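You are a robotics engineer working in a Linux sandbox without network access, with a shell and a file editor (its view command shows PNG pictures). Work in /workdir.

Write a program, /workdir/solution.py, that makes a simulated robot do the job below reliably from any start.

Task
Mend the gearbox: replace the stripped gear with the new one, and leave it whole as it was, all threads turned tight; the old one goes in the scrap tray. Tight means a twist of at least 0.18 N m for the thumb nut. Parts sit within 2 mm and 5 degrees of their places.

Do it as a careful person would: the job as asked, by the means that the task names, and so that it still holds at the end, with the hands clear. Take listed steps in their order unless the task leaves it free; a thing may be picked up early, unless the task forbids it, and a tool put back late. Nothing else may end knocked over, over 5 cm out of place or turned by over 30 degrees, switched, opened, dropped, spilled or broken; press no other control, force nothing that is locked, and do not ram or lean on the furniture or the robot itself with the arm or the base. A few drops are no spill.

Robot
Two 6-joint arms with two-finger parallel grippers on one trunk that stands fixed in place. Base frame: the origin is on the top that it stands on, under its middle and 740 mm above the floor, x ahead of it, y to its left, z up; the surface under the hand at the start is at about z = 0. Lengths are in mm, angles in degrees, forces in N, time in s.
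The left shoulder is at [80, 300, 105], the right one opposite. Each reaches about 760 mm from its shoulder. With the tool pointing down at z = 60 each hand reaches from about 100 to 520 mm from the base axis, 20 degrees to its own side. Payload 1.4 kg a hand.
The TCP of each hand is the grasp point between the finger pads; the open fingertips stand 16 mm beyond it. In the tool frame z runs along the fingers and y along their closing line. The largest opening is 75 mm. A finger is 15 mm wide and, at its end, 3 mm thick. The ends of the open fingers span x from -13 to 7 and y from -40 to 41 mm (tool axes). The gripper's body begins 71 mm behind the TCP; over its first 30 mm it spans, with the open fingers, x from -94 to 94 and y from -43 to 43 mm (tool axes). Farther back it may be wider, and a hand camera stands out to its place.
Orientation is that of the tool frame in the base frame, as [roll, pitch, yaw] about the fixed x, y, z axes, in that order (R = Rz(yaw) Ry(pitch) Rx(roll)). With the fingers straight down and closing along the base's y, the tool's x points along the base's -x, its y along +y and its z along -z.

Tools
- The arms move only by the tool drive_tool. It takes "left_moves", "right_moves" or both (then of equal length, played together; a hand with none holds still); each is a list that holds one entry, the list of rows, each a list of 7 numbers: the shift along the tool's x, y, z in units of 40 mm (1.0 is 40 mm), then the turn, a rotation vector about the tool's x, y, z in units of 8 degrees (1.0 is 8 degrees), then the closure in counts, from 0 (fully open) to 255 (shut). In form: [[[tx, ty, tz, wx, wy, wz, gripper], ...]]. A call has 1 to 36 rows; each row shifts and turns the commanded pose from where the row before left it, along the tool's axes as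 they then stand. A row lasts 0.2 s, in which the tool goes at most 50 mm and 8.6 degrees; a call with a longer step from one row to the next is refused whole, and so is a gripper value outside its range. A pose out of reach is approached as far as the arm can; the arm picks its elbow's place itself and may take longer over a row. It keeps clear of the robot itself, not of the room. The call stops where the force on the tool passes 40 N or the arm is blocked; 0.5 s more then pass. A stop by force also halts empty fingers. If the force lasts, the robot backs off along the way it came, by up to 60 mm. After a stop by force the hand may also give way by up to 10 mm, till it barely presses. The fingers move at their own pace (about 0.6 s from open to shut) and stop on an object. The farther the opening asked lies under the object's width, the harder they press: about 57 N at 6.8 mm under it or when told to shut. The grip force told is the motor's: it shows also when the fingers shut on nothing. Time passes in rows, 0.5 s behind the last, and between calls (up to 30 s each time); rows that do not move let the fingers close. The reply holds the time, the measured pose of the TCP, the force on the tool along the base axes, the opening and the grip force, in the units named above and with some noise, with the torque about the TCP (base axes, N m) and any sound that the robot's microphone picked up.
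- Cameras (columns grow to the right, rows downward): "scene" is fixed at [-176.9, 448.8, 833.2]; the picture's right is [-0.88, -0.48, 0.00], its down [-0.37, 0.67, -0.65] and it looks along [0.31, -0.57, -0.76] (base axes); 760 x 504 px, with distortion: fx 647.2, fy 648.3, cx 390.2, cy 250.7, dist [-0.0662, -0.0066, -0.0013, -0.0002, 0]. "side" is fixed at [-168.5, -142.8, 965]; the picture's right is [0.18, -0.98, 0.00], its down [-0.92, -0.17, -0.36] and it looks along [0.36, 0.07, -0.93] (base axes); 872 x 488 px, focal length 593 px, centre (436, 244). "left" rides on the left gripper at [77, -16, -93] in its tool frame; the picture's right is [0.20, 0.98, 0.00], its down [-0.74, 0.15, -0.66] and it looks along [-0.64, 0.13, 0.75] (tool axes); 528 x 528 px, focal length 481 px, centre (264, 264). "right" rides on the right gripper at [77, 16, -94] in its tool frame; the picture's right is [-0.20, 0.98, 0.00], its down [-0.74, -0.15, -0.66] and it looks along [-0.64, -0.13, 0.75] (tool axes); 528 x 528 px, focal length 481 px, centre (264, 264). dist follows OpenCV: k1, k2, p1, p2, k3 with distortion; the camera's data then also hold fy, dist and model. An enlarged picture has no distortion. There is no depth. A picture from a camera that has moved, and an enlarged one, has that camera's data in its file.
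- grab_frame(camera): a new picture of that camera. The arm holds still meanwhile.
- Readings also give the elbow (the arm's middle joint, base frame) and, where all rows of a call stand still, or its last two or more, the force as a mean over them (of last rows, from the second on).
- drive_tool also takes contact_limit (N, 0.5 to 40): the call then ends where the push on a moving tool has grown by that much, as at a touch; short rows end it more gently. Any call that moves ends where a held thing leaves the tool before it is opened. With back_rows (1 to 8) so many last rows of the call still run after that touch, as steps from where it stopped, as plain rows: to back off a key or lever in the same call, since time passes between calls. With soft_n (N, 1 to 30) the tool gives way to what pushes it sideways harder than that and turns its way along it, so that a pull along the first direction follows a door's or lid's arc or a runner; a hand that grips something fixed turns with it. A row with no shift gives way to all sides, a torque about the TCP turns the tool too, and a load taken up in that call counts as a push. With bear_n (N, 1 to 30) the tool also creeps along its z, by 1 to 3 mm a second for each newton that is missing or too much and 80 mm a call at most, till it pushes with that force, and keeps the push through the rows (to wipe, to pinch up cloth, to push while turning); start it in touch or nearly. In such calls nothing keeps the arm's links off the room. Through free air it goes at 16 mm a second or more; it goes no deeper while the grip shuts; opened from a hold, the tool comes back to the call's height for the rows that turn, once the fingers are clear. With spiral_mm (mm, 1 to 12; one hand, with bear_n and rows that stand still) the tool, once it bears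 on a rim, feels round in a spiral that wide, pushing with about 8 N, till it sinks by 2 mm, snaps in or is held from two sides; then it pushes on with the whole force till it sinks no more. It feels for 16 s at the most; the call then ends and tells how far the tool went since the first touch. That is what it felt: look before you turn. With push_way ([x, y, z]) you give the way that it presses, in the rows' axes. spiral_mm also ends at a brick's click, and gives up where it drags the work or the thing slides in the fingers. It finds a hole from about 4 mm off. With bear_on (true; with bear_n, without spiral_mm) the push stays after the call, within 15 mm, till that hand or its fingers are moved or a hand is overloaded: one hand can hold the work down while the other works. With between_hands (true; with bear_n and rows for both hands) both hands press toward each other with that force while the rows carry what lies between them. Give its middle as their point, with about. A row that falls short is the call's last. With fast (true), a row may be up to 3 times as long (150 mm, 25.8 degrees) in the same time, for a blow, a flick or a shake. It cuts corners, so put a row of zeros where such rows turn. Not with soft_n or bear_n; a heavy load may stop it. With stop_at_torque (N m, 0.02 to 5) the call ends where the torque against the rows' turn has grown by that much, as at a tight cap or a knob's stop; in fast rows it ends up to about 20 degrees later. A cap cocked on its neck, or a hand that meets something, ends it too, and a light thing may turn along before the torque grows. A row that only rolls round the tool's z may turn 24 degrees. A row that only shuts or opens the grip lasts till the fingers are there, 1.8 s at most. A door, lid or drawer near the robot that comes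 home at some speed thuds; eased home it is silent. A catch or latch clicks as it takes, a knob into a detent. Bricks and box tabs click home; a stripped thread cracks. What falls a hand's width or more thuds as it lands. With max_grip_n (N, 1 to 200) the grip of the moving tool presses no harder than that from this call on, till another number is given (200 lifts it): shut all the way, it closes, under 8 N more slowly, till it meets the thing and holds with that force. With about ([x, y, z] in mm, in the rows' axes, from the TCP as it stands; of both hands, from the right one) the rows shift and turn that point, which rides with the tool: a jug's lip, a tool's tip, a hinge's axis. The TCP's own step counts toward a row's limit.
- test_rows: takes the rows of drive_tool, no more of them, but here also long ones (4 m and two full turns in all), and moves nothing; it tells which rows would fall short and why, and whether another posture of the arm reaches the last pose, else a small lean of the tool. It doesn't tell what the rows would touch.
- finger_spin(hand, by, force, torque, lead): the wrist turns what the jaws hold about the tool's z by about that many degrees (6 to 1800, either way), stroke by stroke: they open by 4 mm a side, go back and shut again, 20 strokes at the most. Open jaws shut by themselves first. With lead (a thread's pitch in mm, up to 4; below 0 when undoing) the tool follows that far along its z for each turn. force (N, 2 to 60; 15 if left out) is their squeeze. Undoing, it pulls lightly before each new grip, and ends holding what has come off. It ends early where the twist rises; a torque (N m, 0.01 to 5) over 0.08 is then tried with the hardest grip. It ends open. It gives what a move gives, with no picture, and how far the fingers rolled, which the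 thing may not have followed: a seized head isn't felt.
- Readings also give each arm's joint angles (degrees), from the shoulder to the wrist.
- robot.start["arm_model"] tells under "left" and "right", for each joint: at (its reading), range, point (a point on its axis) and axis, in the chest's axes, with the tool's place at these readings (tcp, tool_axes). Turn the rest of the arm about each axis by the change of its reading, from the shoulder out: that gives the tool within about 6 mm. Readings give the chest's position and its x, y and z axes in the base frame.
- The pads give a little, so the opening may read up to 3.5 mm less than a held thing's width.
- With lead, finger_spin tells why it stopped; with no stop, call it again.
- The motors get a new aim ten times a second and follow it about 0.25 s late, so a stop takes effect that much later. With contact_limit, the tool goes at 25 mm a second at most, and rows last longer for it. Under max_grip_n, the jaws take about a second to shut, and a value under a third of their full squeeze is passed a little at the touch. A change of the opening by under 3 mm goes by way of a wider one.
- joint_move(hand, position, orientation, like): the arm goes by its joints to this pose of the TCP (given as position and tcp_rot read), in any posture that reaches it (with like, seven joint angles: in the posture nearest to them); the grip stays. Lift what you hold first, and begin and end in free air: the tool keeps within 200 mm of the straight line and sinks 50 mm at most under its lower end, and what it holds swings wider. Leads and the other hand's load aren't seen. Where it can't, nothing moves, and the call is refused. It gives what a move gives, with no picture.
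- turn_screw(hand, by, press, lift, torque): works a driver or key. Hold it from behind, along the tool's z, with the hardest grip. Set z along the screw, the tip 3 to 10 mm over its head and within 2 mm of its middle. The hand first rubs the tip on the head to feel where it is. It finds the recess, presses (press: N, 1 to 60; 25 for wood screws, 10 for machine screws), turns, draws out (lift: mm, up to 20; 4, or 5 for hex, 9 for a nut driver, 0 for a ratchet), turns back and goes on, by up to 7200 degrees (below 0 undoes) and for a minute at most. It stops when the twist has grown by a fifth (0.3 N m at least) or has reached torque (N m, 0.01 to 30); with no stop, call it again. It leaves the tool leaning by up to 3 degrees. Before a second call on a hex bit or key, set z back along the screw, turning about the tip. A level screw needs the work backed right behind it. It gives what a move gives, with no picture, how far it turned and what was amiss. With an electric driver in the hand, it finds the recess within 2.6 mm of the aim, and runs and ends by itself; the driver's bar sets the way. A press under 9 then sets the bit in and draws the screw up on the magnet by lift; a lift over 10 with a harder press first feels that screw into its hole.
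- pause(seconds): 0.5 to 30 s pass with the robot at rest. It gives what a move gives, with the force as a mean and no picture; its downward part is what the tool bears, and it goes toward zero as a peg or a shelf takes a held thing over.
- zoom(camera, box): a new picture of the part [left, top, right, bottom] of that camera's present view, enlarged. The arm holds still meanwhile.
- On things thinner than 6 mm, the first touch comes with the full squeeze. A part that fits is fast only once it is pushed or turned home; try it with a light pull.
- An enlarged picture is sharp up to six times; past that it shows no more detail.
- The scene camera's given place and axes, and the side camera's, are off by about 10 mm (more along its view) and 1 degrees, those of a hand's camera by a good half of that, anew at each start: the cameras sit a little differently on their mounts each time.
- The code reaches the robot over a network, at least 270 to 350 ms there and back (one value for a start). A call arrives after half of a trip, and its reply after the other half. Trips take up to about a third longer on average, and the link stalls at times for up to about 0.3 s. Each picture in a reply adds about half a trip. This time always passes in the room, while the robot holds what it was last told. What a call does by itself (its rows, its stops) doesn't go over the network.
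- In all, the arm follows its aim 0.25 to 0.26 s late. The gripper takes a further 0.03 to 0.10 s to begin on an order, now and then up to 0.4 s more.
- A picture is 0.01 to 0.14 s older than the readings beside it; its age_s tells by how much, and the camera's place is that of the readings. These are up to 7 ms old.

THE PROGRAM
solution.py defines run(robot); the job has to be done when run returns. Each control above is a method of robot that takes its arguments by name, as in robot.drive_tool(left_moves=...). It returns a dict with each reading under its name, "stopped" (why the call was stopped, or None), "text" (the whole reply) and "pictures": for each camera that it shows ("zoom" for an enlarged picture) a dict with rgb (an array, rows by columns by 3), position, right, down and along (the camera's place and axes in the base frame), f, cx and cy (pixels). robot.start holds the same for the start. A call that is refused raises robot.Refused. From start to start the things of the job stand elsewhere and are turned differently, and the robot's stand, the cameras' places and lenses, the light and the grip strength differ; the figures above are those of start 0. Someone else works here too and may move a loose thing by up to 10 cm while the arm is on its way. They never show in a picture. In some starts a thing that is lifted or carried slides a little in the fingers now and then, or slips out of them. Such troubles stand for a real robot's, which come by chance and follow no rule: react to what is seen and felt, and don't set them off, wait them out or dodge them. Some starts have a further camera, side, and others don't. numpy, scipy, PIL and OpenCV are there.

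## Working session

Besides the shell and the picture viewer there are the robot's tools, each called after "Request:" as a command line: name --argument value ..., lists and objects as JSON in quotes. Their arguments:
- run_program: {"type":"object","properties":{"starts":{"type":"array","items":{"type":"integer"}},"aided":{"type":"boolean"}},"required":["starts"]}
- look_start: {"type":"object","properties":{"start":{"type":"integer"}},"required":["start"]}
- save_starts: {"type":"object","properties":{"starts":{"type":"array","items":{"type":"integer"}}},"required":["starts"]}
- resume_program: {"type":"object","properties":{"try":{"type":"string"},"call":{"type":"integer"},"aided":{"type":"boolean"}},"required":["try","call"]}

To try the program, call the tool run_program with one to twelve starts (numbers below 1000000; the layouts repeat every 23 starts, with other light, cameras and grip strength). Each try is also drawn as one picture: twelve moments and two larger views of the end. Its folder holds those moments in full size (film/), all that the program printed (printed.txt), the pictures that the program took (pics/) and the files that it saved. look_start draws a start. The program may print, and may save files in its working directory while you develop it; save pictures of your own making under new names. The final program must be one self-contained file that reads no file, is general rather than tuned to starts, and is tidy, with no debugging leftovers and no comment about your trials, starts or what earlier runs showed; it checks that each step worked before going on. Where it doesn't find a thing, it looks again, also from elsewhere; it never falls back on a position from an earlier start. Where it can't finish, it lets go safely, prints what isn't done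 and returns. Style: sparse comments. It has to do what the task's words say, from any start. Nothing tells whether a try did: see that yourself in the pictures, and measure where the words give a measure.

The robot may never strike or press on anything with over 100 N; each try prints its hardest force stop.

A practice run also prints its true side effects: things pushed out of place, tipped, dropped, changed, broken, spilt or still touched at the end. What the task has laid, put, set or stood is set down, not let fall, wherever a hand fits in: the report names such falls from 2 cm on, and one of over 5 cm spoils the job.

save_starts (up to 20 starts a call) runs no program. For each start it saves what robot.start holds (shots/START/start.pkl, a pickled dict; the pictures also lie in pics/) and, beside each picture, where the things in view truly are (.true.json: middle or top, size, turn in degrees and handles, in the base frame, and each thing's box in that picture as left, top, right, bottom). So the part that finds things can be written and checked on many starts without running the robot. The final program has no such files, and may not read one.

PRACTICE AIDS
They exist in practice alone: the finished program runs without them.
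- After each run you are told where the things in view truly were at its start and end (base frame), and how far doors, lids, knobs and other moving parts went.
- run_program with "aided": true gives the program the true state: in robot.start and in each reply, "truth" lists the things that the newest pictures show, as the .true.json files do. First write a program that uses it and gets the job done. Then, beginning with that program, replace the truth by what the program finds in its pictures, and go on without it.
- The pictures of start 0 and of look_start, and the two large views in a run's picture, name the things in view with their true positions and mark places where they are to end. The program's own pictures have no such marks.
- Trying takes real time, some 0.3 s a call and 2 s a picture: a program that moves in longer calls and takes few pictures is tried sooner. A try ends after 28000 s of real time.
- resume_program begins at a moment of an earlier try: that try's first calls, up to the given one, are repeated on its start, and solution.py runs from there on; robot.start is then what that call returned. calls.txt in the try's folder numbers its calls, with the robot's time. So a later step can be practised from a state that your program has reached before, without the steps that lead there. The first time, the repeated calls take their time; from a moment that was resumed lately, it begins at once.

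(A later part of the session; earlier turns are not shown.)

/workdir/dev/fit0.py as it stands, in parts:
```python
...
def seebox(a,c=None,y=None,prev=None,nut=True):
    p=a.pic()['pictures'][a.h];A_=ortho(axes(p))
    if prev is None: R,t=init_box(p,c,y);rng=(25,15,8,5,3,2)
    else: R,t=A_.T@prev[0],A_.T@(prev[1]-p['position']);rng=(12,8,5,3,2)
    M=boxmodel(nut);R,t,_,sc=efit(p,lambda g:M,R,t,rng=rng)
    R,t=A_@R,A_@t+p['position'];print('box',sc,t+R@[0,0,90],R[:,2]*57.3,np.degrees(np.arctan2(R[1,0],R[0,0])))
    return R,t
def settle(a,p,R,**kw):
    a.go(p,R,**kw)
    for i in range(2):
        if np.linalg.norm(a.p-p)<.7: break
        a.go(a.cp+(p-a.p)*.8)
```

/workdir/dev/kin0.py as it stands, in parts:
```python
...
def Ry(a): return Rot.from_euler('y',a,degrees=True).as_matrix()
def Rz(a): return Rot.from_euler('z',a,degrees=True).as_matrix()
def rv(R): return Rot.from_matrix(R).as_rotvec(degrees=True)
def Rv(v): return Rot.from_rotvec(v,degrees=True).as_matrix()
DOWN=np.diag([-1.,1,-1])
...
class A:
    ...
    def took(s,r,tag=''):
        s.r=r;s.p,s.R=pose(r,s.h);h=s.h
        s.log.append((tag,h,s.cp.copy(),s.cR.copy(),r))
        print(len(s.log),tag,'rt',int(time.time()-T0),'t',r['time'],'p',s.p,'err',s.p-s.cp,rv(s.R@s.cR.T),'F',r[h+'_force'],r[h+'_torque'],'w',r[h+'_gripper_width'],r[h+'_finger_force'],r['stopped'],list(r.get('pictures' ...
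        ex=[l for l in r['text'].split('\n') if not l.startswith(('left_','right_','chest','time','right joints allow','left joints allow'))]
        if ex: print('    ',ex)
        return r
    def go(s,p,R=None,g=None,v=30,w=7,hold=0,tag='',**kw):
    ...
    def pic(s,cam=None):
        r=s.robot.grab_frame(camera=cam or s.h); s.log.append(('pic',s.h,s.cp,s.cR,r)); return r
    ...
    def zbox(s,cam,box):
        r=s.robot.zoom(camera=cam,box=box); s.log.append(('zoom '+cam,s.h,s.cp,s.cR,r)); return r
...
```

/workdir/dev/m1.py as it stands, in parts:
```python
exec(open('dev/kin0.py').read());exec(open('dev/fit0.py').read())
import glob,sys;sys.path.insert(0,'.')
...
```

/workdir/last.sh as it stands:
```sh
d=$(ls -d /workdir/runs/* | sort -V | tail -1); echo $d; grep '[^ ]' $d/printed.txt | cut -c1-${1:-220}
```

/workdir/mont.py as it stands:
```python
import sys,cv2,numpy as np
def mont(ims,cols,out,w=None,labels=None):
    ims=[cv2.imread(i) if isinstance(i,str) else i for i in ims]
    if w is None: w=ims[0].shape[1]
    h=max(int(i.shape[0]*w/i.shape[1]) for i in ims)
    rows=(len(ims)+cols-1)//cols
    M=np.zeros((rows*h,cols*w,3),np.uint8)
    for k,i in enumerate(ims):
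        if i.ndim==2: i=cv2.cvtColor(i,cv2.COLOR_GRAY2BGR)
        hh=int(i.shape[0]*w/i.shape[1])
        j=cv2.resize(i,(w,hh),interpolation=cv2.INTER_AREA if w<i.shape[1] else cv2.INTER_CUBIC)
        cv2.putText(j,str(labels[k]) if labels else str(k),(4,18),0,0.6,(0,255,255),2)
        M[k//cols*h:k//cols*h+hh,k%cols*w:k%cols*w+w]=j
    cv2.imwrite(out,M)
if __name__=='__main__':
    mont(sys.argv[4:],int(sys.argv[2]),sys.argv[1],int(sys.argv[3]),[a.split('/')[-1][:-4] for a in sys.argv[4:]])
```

```bash
cd /workdir; sh last.sh 230 | sed 's/ err [^F]*F/ F/; s/None \[\]//'; python3 mont.py v/a.png 4 440 $(ls runs/009*/pics/*.png | grep -v /000)
```

```text
/workdir/runs/009_start9
1  rt 201 t 96.0 p [ 171.9 -122.4  143.8] F [-0.4, -0.4, -1.6] [0.04, 0.03, -0.02] w 30.8 54.0 
2  rt 208 t 100.4 p [ 173.  -122.5  144.7] F [-0.2, 0.3, -0.6] [-0.02, 0.0, 0.04] w 30.8 53.9 
4  rt 216 t 104.5 p [ 179.9 -520.1  143.9] F [-0.5, 1.1, -1.6] [0.01, 0.0, -0.03] w 30.8 54.5 
5  rt 218 t 106.2 p [ 180.6 -521.8   36.9] F [-0.9, 0.2, 0.5] [-0.01, 0.0, 0.0] w 30.8 53.9 
6 touch rt 221 t 108.2 p [ 181.6 -522.2   26.4] F [-0.7, 0.5, 0.4] [-0.02, 0.0, -0.02] w 30.8 54.3 stopped in row 6 (right hand): the force on the tool changed by as much as was asked; the 
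     ["stopped in row 6 (right hand): the force on the tool changed by as much as was asked; the commanded pose now lies on the row's line, as far along as the tool got"]
   T [('thumb nut', [177.0, -521.0, 9.0], -178.0, 1)]
7 still rt 222 t 109.2 p [ 181.6 -522.2   26.4] F [-0.3, 0.8, 0.2] [0.04, 0.0, 0.01] w 30.8 54.4 
8  rt 223 t 110.5 p [ 181.6 -522.2   26.5] F [0.8, -0.5, 0.2] [-0.02, 0.0, 0.04] w 49.7 0.1 
9  rt 224 t 111.7 p [ 181.8 -521.1   70.5] F [-0.3, 0.0, -0.5] [-0.02, -0.02, 0.0] w 49.7 0.0 
11  rt 227 t 113.7 p [ 181.9 -521.8  150.7] F [-1.5, 0.0, -0.6] [-0.03, -0.04, 0.01] w 49.7 0.1 
12  rt 230 t 117.3 p [ 170.3 -122.2  146.8] F [-1.1, -1.3, -0.9] [-0.01, 0.02, 0.01] w 49.7 0.0 
box 0.8556303319304502 [ 170.47 -122.05   91.09] [ 1.83 -1.07 57.26] -99.00972173206945
14  rt 232 t 119.2 p [ 171.3 -122.7  109.8] F [1.4, 1.0, 0.3] [0.0, -0.02, -0.01] w 39.5 0.1 
15  rt 234 t 120.2 p [ 172.1 -122.3  112. ] F [-0.5, -0.7, -0.3] [-0.04, -0.01, 0.04] w 39.5 0.0 
16  rt 234 t 121.3 p [ 171.1 -122.6  112.2] F [0.4, -0.2, -0.8] [0.01, 0.0, 0.01] w 39.5 0.1 
box 0.8011949172659205 [ 170.88 -122.11   91.47] [ 1.84 -1.21 57.26] -98.9474908008139
18  rt 237 t 122.9 p [ 171.4 -122.3   89.5] F [1.0, 0.7, 6.8] [0.01, 0.02, 0.04] w 39.5 0.0 
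19  rt 240 t 123.9 p [ 171.1 -122.3   89.8] F [0.0, -0.8, 1.4] [0.0, -0.01, 0.04] w 39.5 0.1 
20  rt 243 t 125.0 p [ 170.7 -122.2   90.7] F [-0.4, -1.5, -0.8] [-0.02, -0.01, 0.01] w 39.5 0.1 
22 grip rt 246 t 126.7 p [ 170.8 -122.3   90.6] F [-0.6, 0.2, 0.4] [0.02, 0.02, -0.02] w 24.8 54.0 
24  rt 250 t 128.5 p [ 171.1 -122.5  101.7] F [0.0, 0.0, -1.0] [0.0, 0.0, 0.02] w 26.1 0.8 
   T [('wrist gearbox', [170.0, -121.0, 46.0], -100.0, 0), ('clear cover', [170.0, -121.0, 87.0], -100.0, 0)]
26  rt 258 t 130.0 p [ 178.8 -123.7  113.8] F [-0.9, -1.0, -19.5] [0.0, 0.02, 0.0] w 5.3 54.2 
   T [('wrist gearbox', [181.0, -122.0, 56.0], -100.0, 1), ('clear cover', [180.0, -122.0, 86.0], -100.0, 1)]
28  rt 283 t 133.7 p [ 309.7 -437.9  121.6] F [-1.7, 0.6, -20.5] [-0.01, -0.02, -0.02] w 5.3 53.8 
29  rt 293 t 135.2 p [ 307.  -437.6  109.2] F [-1.4, -0.2, 9.2] [0.22, -0.15, -0.01] w 5.6 54.4 stopped in row 3 (right hand): the force on the tool passed its limit at 51 N (the readings a
     ['stops so far: 1, the hardest at 51 N', 'stopped in row 3 (right hand): the force on the tool passed its limit at 51 N (the readings are from after the stop); the commanded pose is now the measured one']
30 touch rt 300 t 136.5 p [ 306.9 -437.7  109.6] F [-0.3, -0.7, 2.7] [0.25, -0.12, -0.01] w 5.6 53.9 stopped in row 2 (right hand): the force on the tool changed by as much as was asked; th
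     ['stops so far: 1, the hardest at 51 N', "stopped in row 2 (right hand): the force on the tool changed by as much as was asked; the commanded pose now lies on the row's line, as far along as the tool got"]
   T [('clear cover', [305.0, -438.0, 85.0], -123.0, 7)]
31  rt 309 t 138.3 p [ 300.1 -449.2  112. ] F [-1.9, -5.8, 6.7] [0.1, -0.01, 0.04] w 48.7 0.0 
     ['stops so far: 1, the hardest at 51 N']
32  rt 313 t 139.6 p [ 301.3 -434.1  163.7] F [-1.4, 0.0, -0.9] [0.01, -0.03, 0.02] w 49.4 0.0 
     ['stops so far: 1, the hardest at 51 N']
34  rt 315 t 141.2 p [ 301.  -433.9  184.2] F [0.7, 0.1, 0.5] [-0.02, -0.03, 0.01] w 49.4 0.1 
     ['right hand out of reach, approached as far as the arm can: row 1 (row 1: joint 4 at its end (1 is at the shoulder); short by 10.0 mm and 0.0 degrees)', 'stops so far: 1, the hardest at 51 N']
35  rt 318 t 144.4 p [ 171.  -124.2   66.1] F [-0.2, -0.6, -0.1] [0.0, -0.02, -0.03] w 32.4 0.0 
     ['stops so far: 1, the hardest at 51 N']
36  rt 319 t 145.6 p [ 169.8 -120.3  112.5] F [-0.6, 0.2, -0.3] [0.0, -0.01, -0.02] w 32.4 0.0 
     ['stops so far: 1, the hardest at 51 N']
37  rt 321 t 146.7 p [ 170.8 -121.   123.8] F [-0.5, 0.2, -0.5] [0.03, 0.0, -0.02] w 32.4 0.0 
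     ['stops so far: 1, the hardest at 51 N']
box 0.08370887537770638 [ 170.28 -125.33   88.12] [-1.13 -1.69 57.26] -100.46697841416334
40  rt 324 t 149.4 p [ 172.6 -128.    15.2] F [1.6, 0.2, 25.9] [-0.44, 0.13, -0.02] w 32.4 0.1 
     ['stops so far: 1, the hardest at 51 N']
41  rt 326 t 150.7 p [ 169.5 -123.    52.1] F [0.7, -0.4, 0.2] [0.02, 0.0, -0.01] w 32.4 0.0 
     ['stops so far: 1, the hardest at 51 N']
42  rt 327 t 151.8 p [ 169.9 -123.4   66.6] F [-0.8, -0.4, -0.1] [0.01, 0.02, 0.04] w 32.4 0.1 
     ['stops so far: 1, the hardest at 51 N']
44 grip rt 329 t 153.5 p [ 170.5 -123.8   66.9] F [0.8, 0.9, 0.5] [0.01, 0.01, 0.02] w 0.0 37.8 
     ['stops so far: 1, the hardest at 51 N']
45  rt 330 t 154.5 p [ 168.4 -124.2   91.6] F [-0.4, 0.1, -1.0] [-0.02, -0.01, 0.04] w 0.0 38.0 
     ['stops so far: 1, the hardest at 51 N']
   T [('wrist gearbox', [307.0, -435.0, 55.0], -123.0, 7), ('stripped gear', [306.0, -436.0, 65.0], -123.0, 7)]
46  rt 331 t 155.6 p [ 166.1 -123.   119.5] F [-0.3, 0.0, -0.8] [0.0, 0.01, -0.03] w 0.0 37.6 
     ['stops so far: 1, the hardest at 51 N']
   T [('wrist gearbox', [307.0, -435.0, 55.0], -123.0, 7), ('stripped gear', [306.0, -436.0, 65.0], -123.0, 7)]
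48  rt 335 t 159.3 p [206.   69.7  53.7] F [-0.4, -2.0, 0.2] [0.02, 0.01, 0.0] w 0.0 37.5 
     ['stops so far: 1, the hardest at 51 N']
49  rt 337 t 160.7 p [210.5 106.9  20.9] F [-1.0, -2.3, 17.8] [0.1, -0.05, 0.0] w 0.0 37.1 
     ['stops so far: 1, the hardest at 51 N']
50  rt 339 t 162.1 p [209.2  97.3  21.5] F [-1.0, -0.3, 11.4] [0.04, 0.0, 0.01] w 0.0 0.1 stopped in row 2 (right hand): the force on the tool passed its limit at 50 N (the readings are 
     ['stops so far: 2, the hardest at 51 N', 'stopped in row 2 (right hand): the force on the tool passed its limit at 50 N (the readings are from after the stop); the commanded pose is now the measured one']
51 touch rt 340 t 163.3 p [208.5  95.7  24. ] F [-0.7, -1.6, 1.3] [-0.01, 0.0, -0.03] w 0.0 0.1 stopped in row 2 (right hand): the force on the tool changed by as much as was asked; the 
     ['stops so far: 2, the hardest at 51 N', "stopped in row 2 (right hand): the force on the tool changed by as much as was asked; the commanded pose now lies on the row's line, as far along as the tool got"]
   T [('stripped gear', [306.0, -436.0, 65.0], -123.0, 7)]
52  rt 342 t 164.6 p [210.1  94.5  26.3] F [0.7, 0.8, 5.3] [0.05, 0.06, 0.02] w 39.9 0.1 
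     ['stops so far: 2, the hardest at 51 N']
53  rt 343 t 165.8 p [209.3  98.1  41.5] F [0.3, 0.9, -0.1] [0.0, -0.03, 0.03] w 40.2 0.1 
     ['right hand out of reach, approached as far as the arm can: row 2 (row 2: joint 4 at its end (1 is at the shoulder); short by 24.0 mm and 0.0 degrees)', 'stops so far: 2, the hardest at 51 N']
54  rt 344 t 166.9 p [207.7  94.9  50.4] F [-0.1, -0.5, -0.2] [0.01, 0.03, 0.01] w 40.2 0.2 
     ['right hand out of reach, approached as far as the arm can: row 1 (row 1: joint 4 at its end (1 is at the shoulder); short by 18.0 mm and 0.0 degrees)', 'stops so far: 2, the hardest at 51 N']
55  rt 347 t 170.1 p [ 173.2 -101.2   75.7] F [-0.1, 0.7, -0.6] [0.0, 0.02, 0.02] w 75.0 0.1 
     ['stops so far: 2, the hardest at 51 N']
56  rt 349 t 171.3 p [ 167.2 -116.8  115.3] F [-0.2, 0.3, -0.3] [-0.01, 0.03, 0.0] w 75.0 0.0 
     ['stops so far: 2, the hardest at 51 N']
57  rt 349 t 172.4 p [ 169.8 -123.4  121.6] F [0.0, 0.2, 0.2] [0.0, 0.01, -0.03] w 75.0 0.1 
     ['stops so far: 2, the hardest at 51 N']
box 0.08678333370819419 [ 170.66 -123.73   88.25] [ 0.87  1.84 57.26] -101.66485060426506
```

```bash
cd /workdir; python3 mont.py v/a.png 4 440 $(ls runs/009*/pics/*.png | grep -v /000 | head -8); ls runs/009*/pics/*.png | tr '\n' ' '; sed -n '1,3p;20,26p' runs/009*/calls.txt
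```

```text
runs/009_start9/pics/048_right.png runs/009_start9/pics/056_right.png runs/009_start9/pics/060_right.png runs/009_start9/pics/065_right.png runs/009_start9/pics/069_zoom.png runs/009_start9/pics/072_right.png runs/009_start9/pics/074_right.png runs/009_start9/pics/076_right.png runs/009_start9/pics/083_right.png runs/009_start9/pics/089_right.png runs/009_start9/pics/090_zoom.png runs/009_start9/pics/095_right.png runs/009_start9/pics/099_right.png runs/009_start9/pics/112_right.png runs/009_start9/pics/113_zoom.png 1 2.7 s drive_tool
2 3.0 s grab_frame
3 4.8 s drive_tool
20 63.0 s drive_tool
21 67.3 s drive_tool
22 70.5 s drive_tool
23 73.3 s drive_tool
24 76.5 s drive_tool
25 79.5 s drive_tool
26 82.7 s drive_tool
```

View /workdir/v/a.png

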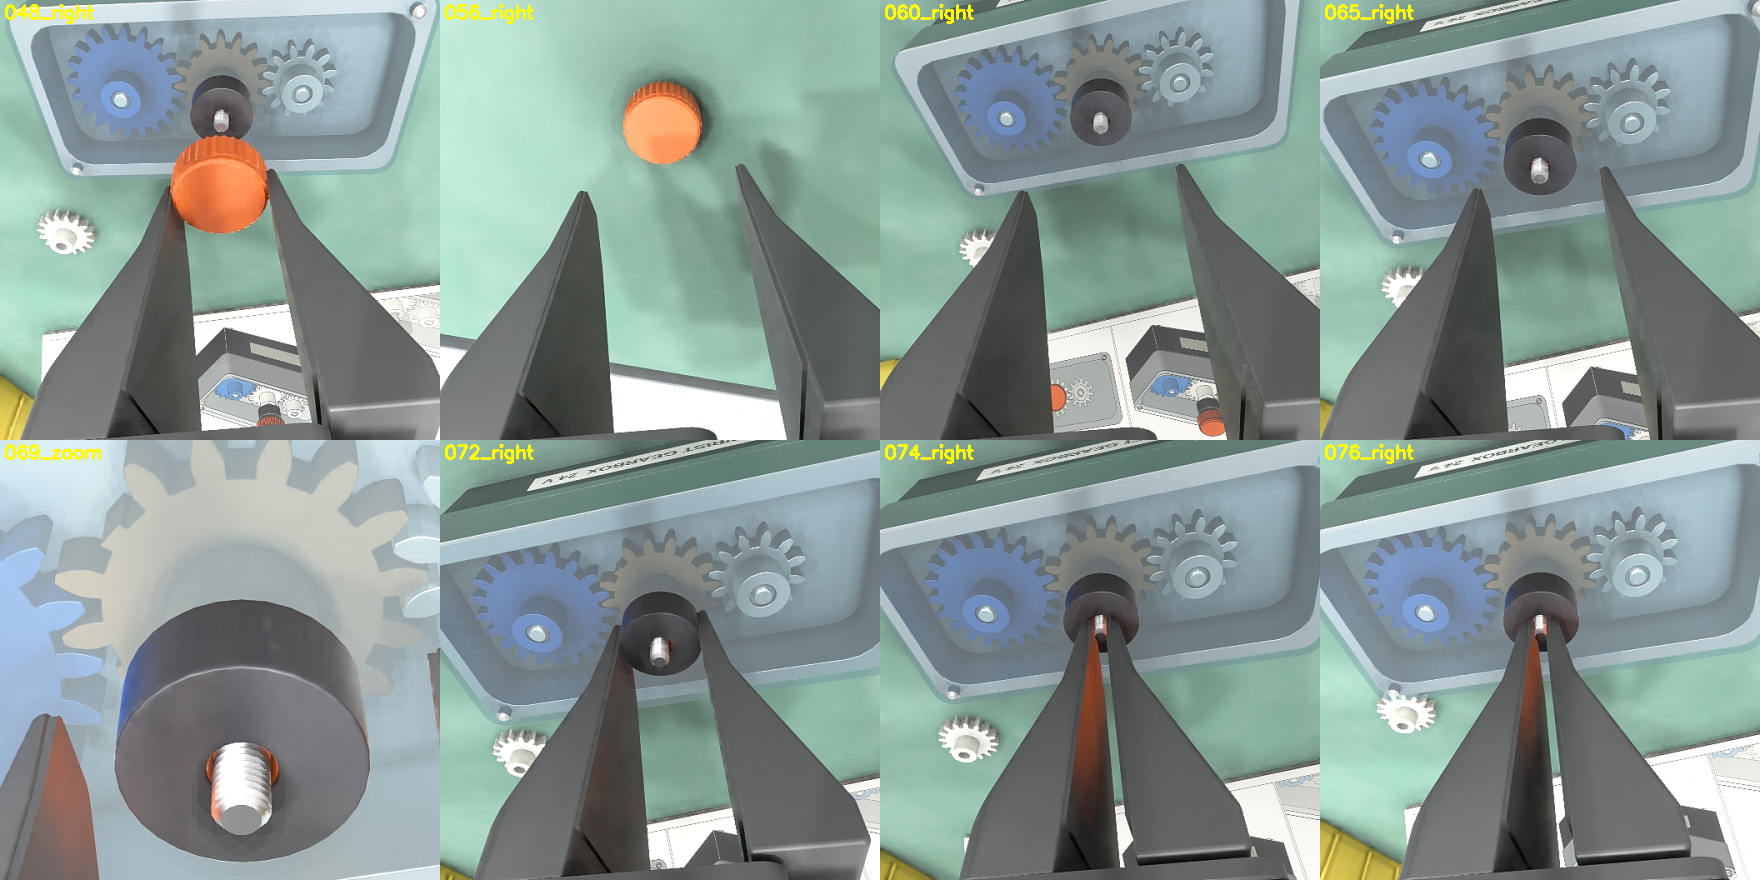

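```bash
cd /workdir; python3 - <<'E'
s=open('dev/kin0.py').read()
s=s.replace("""'p',s.p,'err',s.p-s.cp,rv(s.R@s.cR.T),'F',r[h+'_force'],r[h+'_torque'],'w',r[h+'_gripper_width'],r[h+'_finger_force'],r['stopped'],list(r.get('pictures',{})))""","""'p',s.p,'F',r[h+'_force'],r[h+'_torque'][2],'w',r[h+'_gripper_width'],r[h+'_finger_force'])""")
s=s.replace("        if ex: print('    ',ex)","        if ex: print('    ',ex)\n        if r['stopped'] or 'out of reach' in r['text']: s.cp,s.cR=s.p.copy(),s.R.copy()")
open('dev/kin0.py','w').write(s)
E
cat >> dev/fit0.py <<'E'
def tr(r,*names): print('   T',[(t['name'],t['centre'],t['yaw'],t['tilt']) for t in r['truth'] if t['name'] in names and 'centre' in t])
def G(w): return int(np.clip(255*(1-w/75),0,255))
E
cat > dev/e1.py <<'E'
def exp(robot,log):
    a=A(robot,'right',log);a.g=255
    a.go(a.cp+[0,0,25]);a.go(a.cp,Rz(0)@DOWN)
    a.go([180,-520,140],Rz(-60)@DOWN);a.go([180,-520,32])
    a.go([180,-520,10],contact_limit=4,v=3,tag='touch')
    a.go(a.cp,g=G(50));a.go(a.cp+[0,0,115])
    a.go([171,-122,150],Rz(-10)@DOWN)
    B=(Rv([1.15,1.56,0])@Rz(-99),np.array([169,-120,1.]))
    Rt=lambda: B[0]@Rz(90)@DOWN
    for k in range(3):
        settle(a,B[1]+B[0]@[0,0,112],Rt(),g=G(40));B=seebox(a,prev=B,nut=False)
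        settle(a,B[1]+B[0]@[0,0,89.5],Rt())
        a.go(a.cp,g=G(17),tag='grip')
        a.go(a.cp+B[0][:,2]*30,v=6,hold=3);tr(a.r,'clear cover','wrist gearbox');a.pic()
        if a.r['right_finger_force']>20: break
    else: return
    a.go([300,-430,130],Rz(-30)@Rv([1.15,1.56,0])@DOWN);a.pic();a.go([300,-430,34])
    a.go([300,-430,12],contact_limit=4,v=3,tag='touch');tr(a.r,'clear cover')
    a.go(a.cp,g=G(50));a.go(a.cp+[0,0,55]);a.pic();a.go(a.cp+[0,0,50])
    settle(a,B[1]+B[0]@[0,0,125],Rt(),g=G(32));B=seebox(a,prev=B,nut=False)
    for k in range(3):
        settle(a,B[1]+B[0]@[0,0,72],Rt(),g=G(32),v=10);a.pic()
        a.go(a.cp,g=G(9.5),tag='grip')
        a.go(a.cp+B[0][:,2]*25,v=6);tr(a.r,'stripped gear','wrist gearbox')
        a.go(a.cp+B[0][:,2]*28,v=6,hold=3);tr(a.r,'stripped gear','wrist gearbox');a.pic()
        if a.r['right_finger_force']>20: break
    else: return
    a.go([205,70,120],Rz(70)@DOWN);a.go([210,125,75],Rz(70)@Ry(-12)@DOWN);a.go([210,125,42])
    a.go([210,125,20],contact_limit=4,v=3,tag='touch');tr(a.r,'stripped gear')
    a.go(a.cp,g=G(40));a.go(a.cp+[0,0,45]);a.pic();a.go([205,70,125])
    settle(a,B[1]+B[0]@[0,0,125],Rt(),g=0);B=seebox(a,prev=B,nut=False)
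    a.zbox('right',[150,10,370,230])
    a.go([288,-278,125]);a.go([288,-278,65]);a.pic();a.zbox('right',[150,30,350,230])
    print(repr(B))
E
cat dev/kin0.py dev/fit0.py dev/e1.py > solution.py
```

```text
(no output)
```

Request:
resume_program --try "008_start9" --call 30 --aided true

```text
start 9: the program ran to its end; ended at 175 s after 52 calls; force stops 0; side effects: none; picture: runs/010_start9/film.png
truly, at the start (base frame, mm): wrist gearbox middle [171.0, -123.0, 46.0], turned -101.0 degrees; steel pinion middle [178.0, -89.0, 56.0], turned -86.0 degrees; output gear middle [162.0, -168.0, 56.0], turned -92.0 degrees; new gear middle [288.0, -278.0, 10.0], turned -74.0 degrees; clear cover middle [171.0, -123.0, 76.0], turned -101.0 degrees; thumb nut middle [171.0, -123.0, 93.0], turned -101.0 degrees; stripped gear middle [171.0, -123.0, 56.0], turned -101.0 degrees; scrap tray top [210.0, 130.0, 4.0], turned -90.0 degrees; lid middle [525.0, 190.0, 153.0], turned -80.0 degrees; penetrating oil can middle [525.0, 190.0, 81.0], turned -80.0 degrees; leaflet middle [520.0, -168.0, 133.0], turned -89.0 degrees; spacer sleeve middle [260.0, 240.0, 15.0], turned -80.0 degrees; scrap tray middle [210.0, 130.0, 15.0], turned -90.0 degrees; parts bin middle [525.0, -560.0, 63.0], turned -90.0 degrees; parts bin middle [525.0, 680.0, 63.0], turned -93.0 degrees
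truly, at the end (base frame, mm): wrist gearbox middle [170.0, -121.0, 46.0], turned -100.0 degrees; steel pinion middle [177.0, -87.0, 56.0], turned -85.0 degrees; output gear middle [162.0, -166.0, 56.0], turned -91.0 degrees; new gear middle [288.0, -278.0, 10.0], turned -74.0 degrees; clear cover middle [298.0, -432.0, 8.0], turned -122.0 degrees; stripped gear middle [211.0, 129.0, 14.0], turned -23.0 degrees; scrap tray top [210.0, 130.0, 4.0], turned -90.0 degrees; lid middle [525.0, 190.0, 153.0], turned -80.0 degrees; penetrating oil can middle [525.0, 190.0, 81.0], turned -80.0 degrees; spacer sleeve middle [260.0, 240.0, 15.0], turned -80.0 degrees; leaflet middle [520.0, -168.0, 133.0], turned -89.0 degrees; scrap tray middle [210.0, 130.0, 15.0], turned -90.0 degrees; parts bin middle [525.0, -560.0, 63.0], turned -90.0 degrees; parts bin middle [525.0, 680.0, 63.0], turned -93.0 degrees
8.1
     ["stopped in row 5 (right hand): the force on the tool changed by as much as was asked; the commanded pose now lies on the row's line, as far along as the tool got"]
   T [('stripped gear', [210.0, 128.0, 18.0], -23.0, 12)]
41  rt 118 t 161.3 p [210.3 124.7  36.3] F [-0.3, -0.2, 0.6] -0.01 w 40.2 0.1
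42  rt 119 t 162.6 p [209.5 123.8  79.2] F [-0.3, -0.2, -0.1] 0.0 w 40.2 0.0
44  rt 122 t 164.7 p [206.5  71.7 125. ] F [1.2, 1.4, 0.4] -0.01 w 40.2 0.0
45  rt 125 t 167.9 p [ 174.8 -122.1  125.3] F [0.0, 0.1, 1.3] -0.03 w 75.0 0.2
46  rt 126 t 168.9 p [ 172.2 -122.3  126.4] F [0.0, 0.2, 0.3] 0.01 w 75.0 0.1
box 0.8209728107356354 [ 170.41 -121.44   91.33] [ 1.8  -1.21 57.26] -98.81086118294748
49  rt 131 t 172.3 p [ 288.2 -277.9  125.9] F [-0.5, 0.8, -1.2] -0.05 w 75.0 0.0
50  rt 132 t 173.6 p [ 289.9 -277.5   66.1] F [-0.3, -0.7, 0.2] 0.03 w 75.0 0.0
(array([[-0.15,  0.99,  0.03],
       [-0.99, -0.15, -0.02],
       [-0.02, -0.03,  1.  ]]), array([ 167.58, -119.53,    1.4 ]))
```

```bash
cd /workdir; sh last.sh 130; python3 mont.py v/a.png 4 440 $(ls runs/010*/pics/*.png | grep -v /000)
```

```text
/workdir/runs/010_start9
1  rt 9 t 96.0 p [ 171.9 -122.4  143.8] F [-0.4, -0.4, -1.6] -0.02 w 30.8 54.0
2  rt 16 t 100.4 p [ 173.  -122.5  144.7] F [-0.2, 0.3, -0.6] 0.04 w 30.8 53.9
3  rt 23 t 104.0 p [ 180.1 -520.5  143.8] F [0.1, 1.3, -0.4] -0.03 w 30.8 54.1
4  rt 26 t 105.7 p [ 181.2 -522.5   37. ] F [-1.1, 0.5, 0.4] 0.0 w 30.8 53.4
5 touch rt 29 t 107.6 p [ 181.1 -521.9   26.3] F [-0.3, 0.4, 1.8] 0.01 w 30.8 53.6
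     ["stopped in row 6 (right hand): the force on the tool changed by as much as was asked; the commanded pose now lies on the ro
6  rt 31 t 108.9 p [ 181.  -521.9   26.3] F [-0.5, 0.0, -0.2] -0.03 w 49.8 0.1
7  rt 33 t 110.5 p [ 181.  -522.   140.2] F [-0.9, -0.6, 0.4] -0.01 w 49.8 0.2
8  rt 36 t 114.2 p [ 171.9 -123.1  149.8] F [-0.8, -0.5, -0.3] 0.0 w 49.8 0.0
9  rt 38 t 115.4 p [ 173.4 -123.6  113.4] F [0.1, -1.0, 0.8] 0.04 w 39.3 0.1
10  rt 39 t 116.5 p [ 172.4 -123.2  112.7] F [0.7, -0.2, -0.1] -0.01 w 39.3 0.0
11  rt 40 t 117.5 p [ 172.3 -122.9  112.5] F [-0.1, -0.7, 0.3] -0.02 w 39.3 0.0
box 0.8096695025854328 [ 170.94 -121.58   91.36] [ 1.77 -1.2  57.26] -98.84322923778548
13  rt 43 t 119.1 p [ 173.  -122.9   91.5] F [-0.5, 0.4, -0.4] 0.02 w 39.3 0.1
14  rt 43 t 120.2 p [ 171.  -121.7   90.8] F [0.5, -0.7, 0.1] -0.01 w 39.3 0.1
15 grip rt 47 t 121.5 p [ 169.9 -122.2   90.9] F [-0.4, 0.0, 0.2] -0.01 w 25.0 44.8
16  rt 53 t 124.1 p [ 172.  -121.8  119.4] F [-0.6, 0.7, -0.5] 0.05 w 25.0 44.6
   T [('wrist gearbox', [170.0, -121.0, 46.0], -100.0, 0), ('clear cover', [171.0, -120.0, 105.0], -100.0, 0)]
18  rt 61 t 127.8 p [ 300.8 -431.4  129.6] F [-2.2, 0.1, -1.9] 0.02 w 25.0 44.6
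20  rt 66 t 130.0 p [ 301.4 -431.    33.9] F [1.4, -1.1, -0.9] 0.02 w 25.0 44.8
21 touch rt 69 t 132.1 p [ 301.1 -431.6   22.7] F [-0.2, -0.7, -1.1] 0.01 w 25.0 44.7
     ["stopped in row 7 (right hand): the force on the tool changed by as much as was asked; the commanded pose now lies on the ro
   T [('clear cover', [299.0, -432.0, 10.0], -122.0, 0)]
22  rt 71 t 133.4 p [ 300.6 -431.2   22.5] F [1.6, -0.4, -0.2] 0.01 w 50.0 0.0
23  rt 73 t 134.9 p [ 300.5 -429.9   76.3] F [-0.5, 0.0, -1.3] 0.01 w 50.0 0.1
25  rt 76 t 136.6 p [ 299.8 -430.3  126.4] F [-0.2, 0.4, -0.5] 0.03 w 50.0 0.1
26  rt 80 t 139.9 p [ 170.9 -122.8  126.4] F [0.2, -0.3, 0.5] 0.02 w 32.2 0.0
27  rt 81 t 140.9 p [ 171.2 -122.4  126.2] F [-0.5, -0.4, -0.1] 0.01 w 32.2 0.1
28  rt 82 t 142.0 p [ 171.5 -122.1  126.1] F [-0.7, -0.7, -0.7] 0.01 w 32.2 0.0
box 0.8237165024345332 [ 171.07 -121.69   91.34] [ 1.8  -1.21 57.26] -99.04205984700127
30  rt 86 t 144.6 p [ 169.6 -120.6   73.7] F [0.4, 0.8, 0.6] -0.01 w 32.2 0.0
31  rt 87 t 145.6 p [ 170.2 -121.3   72.9] F [0.0, -0.7, 0.2] -0.01 w 32.2 0.1
33 grip rt 91 t 147.5 p [ 169.4 -122.5   73.1] F [-1.2, -0.6, 1.9] 0.01 w 16.7 37.2
34  rt 95 t 149.3 p [ 170.9 -121.7   96.9] F [0.3, 0.3, -0.8] 0.04 w 16.7 37.2
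   T [('wrist gearbox', [170.0, -121.0, 46.0], -100.0, 0), ('stripped gear', [171.0, -120.0, 80.0], -101.0, 0)]
35  rt 100 t 151.8 p [ 172.2 -122.3  124.9] F [0.8, -0.6, -1.3] -0.01 w 16.7 37.4
   T [('wrist gearbox', [170.0, -121.0, 46.0], -100.0, 0), ('stripped gear', [172.0, -121.0, 108.0], -101.0, 0)]
37  rt 108 t 155.6 p [202.1  65.8 118.9] F [1.1, 1.1, 0.6] 0.02 w 16.7 37.6
     ['right hand out of reach, approached as far as the arm can: row 12 (row 12: joint 4 at its end (1 is at the shoulder); short
38  rt 110 t 157.0 p [209.6 124.4  75.2] F [0.6, 0.5, 0.7] 0.02 w 16.7 37.5
39  rt 113 t 158.3 p [209.7 124.   43.8] F [0.3, 0.1, 0.5] 0.01 w 16.7 37.6
40 touch rt 115 t 160.0 p [209.5 124.   35.8] F [0.2, -0.5, 0.1] 0.02 w 16.7 38.1
     ["stopped in row 5 (right hand): the force on the tool changed by as much as was asked; the commanded pose now lies on the ro
   T [('stripped gear', [210.0, 128.0, 18.0], -23.0, 12)]
41  rt 118 t 161.3 p [210.3 124.7  36.3] F [-0.3, -0.2, 0.6] -0.01 w 40.2 0.1
42  rt 119 t 162.6 p [209.5 123.8  79.2] F [-0.3, -0.2, -0.1] 0.0 w 40.2 0.0
44  rt 122 t 164.7 p [206.5  71.7 125. ] F [1.2, 1.4, 0.4] -0.01 w 40.2 0.0
45  rt 125 t 167.9 p [ 174.8 -122.1  125.3] F [0.0, 0.1, 1.3] -0.03 w 75.0 0.2
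46  rt 126 t 168.9 p [ 172.2 -122.3  126.4] F [0.0, 0.2, 0.3] 0.01 w 75.0 0.1
box 0.8209728107356354 [ 170.41 -121.44   91.33] [ 1.8  -1.21 57.26] -98.81086118294748
49  rt 131 t 172.3 p [ 288.2 -277.9  125.9] F [-0.5, 0.8, -1.2] -0.05 w 75.0 0.0
50  rt 132 t 173.6 p [ 289.9 -277.5   66.1] F [-0.3, -0.7, 0.2] 0.03 w 75.0 0.0
(array([[-0.15,  0.99,  0.03],
       [-0.99, -0.15, -0.02],
       [-0.02, -0.03,  1.  ]]), array([ 167.58, -119.53,    1.4 ]))
```

```bash
cd /workdir; ls runs/010*/pics/*.png | tr '\n' ' '; python3 mont.py v/a.png 4 440 $(ls runs/010*/pics/*.png | sed -n '2,4p;7p;9,12p')
```

```text
runs/010_start9/pics/059_right.png runs/010_start9/pics/065_right.png runs/010_start9/pics/068_right.png runs/010_start9/pics/074_right.png runs/010_start9/pics/080_right.png runs/010_start9/pics/083_right.png runs/010_start9/pics/088_right.png runs/010_start9/pics/096_right.png runs/010_start9/pics/101_right.png runs/010_start9/pics/102_zoom.png runs/010_start9/pics/105_right.png runs/010_start9/pics/106_zoom.png 
```

View /workdir/v/a.png

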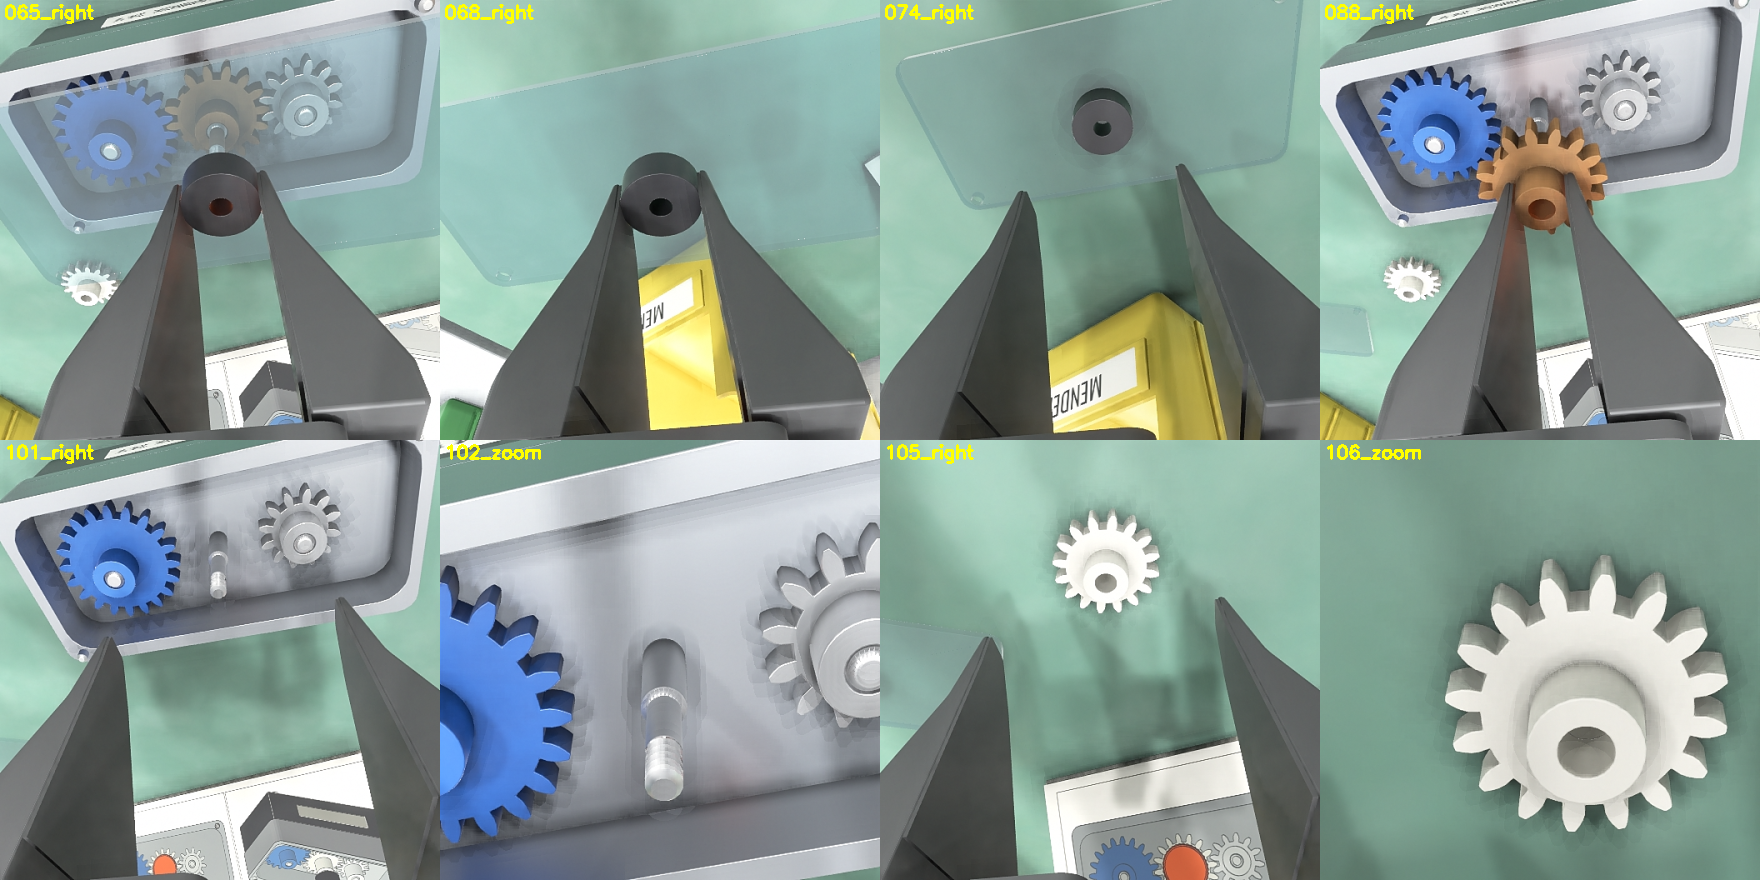

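```bash
cd /workdir; cat > dev/e1.py <<'E'
def exp(robot,log):
    a=A(robot,'right',log)
    a.go([288,-278,125],Rz(0)@DOWN);a.pic()
    a.go([288,-278,60]);a.pic();a.zbox('right',[140,40,360,260])
    a.go([288,-278,150])
    for x,y,z,yaw in [(171,-123,150,-30),(171,-123,150,20),(171,-123,128,-10),(171,-123,150,80),(171,-123,150,150),(250,-250,150,118),(160,-250,150,85),(110,-160,150,20),(220,-80,160,-30)]:
        a.go([x,y,z],Rz(yaw)@DOWN,w=8.5,v=40);a.pic()
E
cat dev/kin0.py dev/fit0.py dev/e1.py > solution.py
```

```text
(no output)
```

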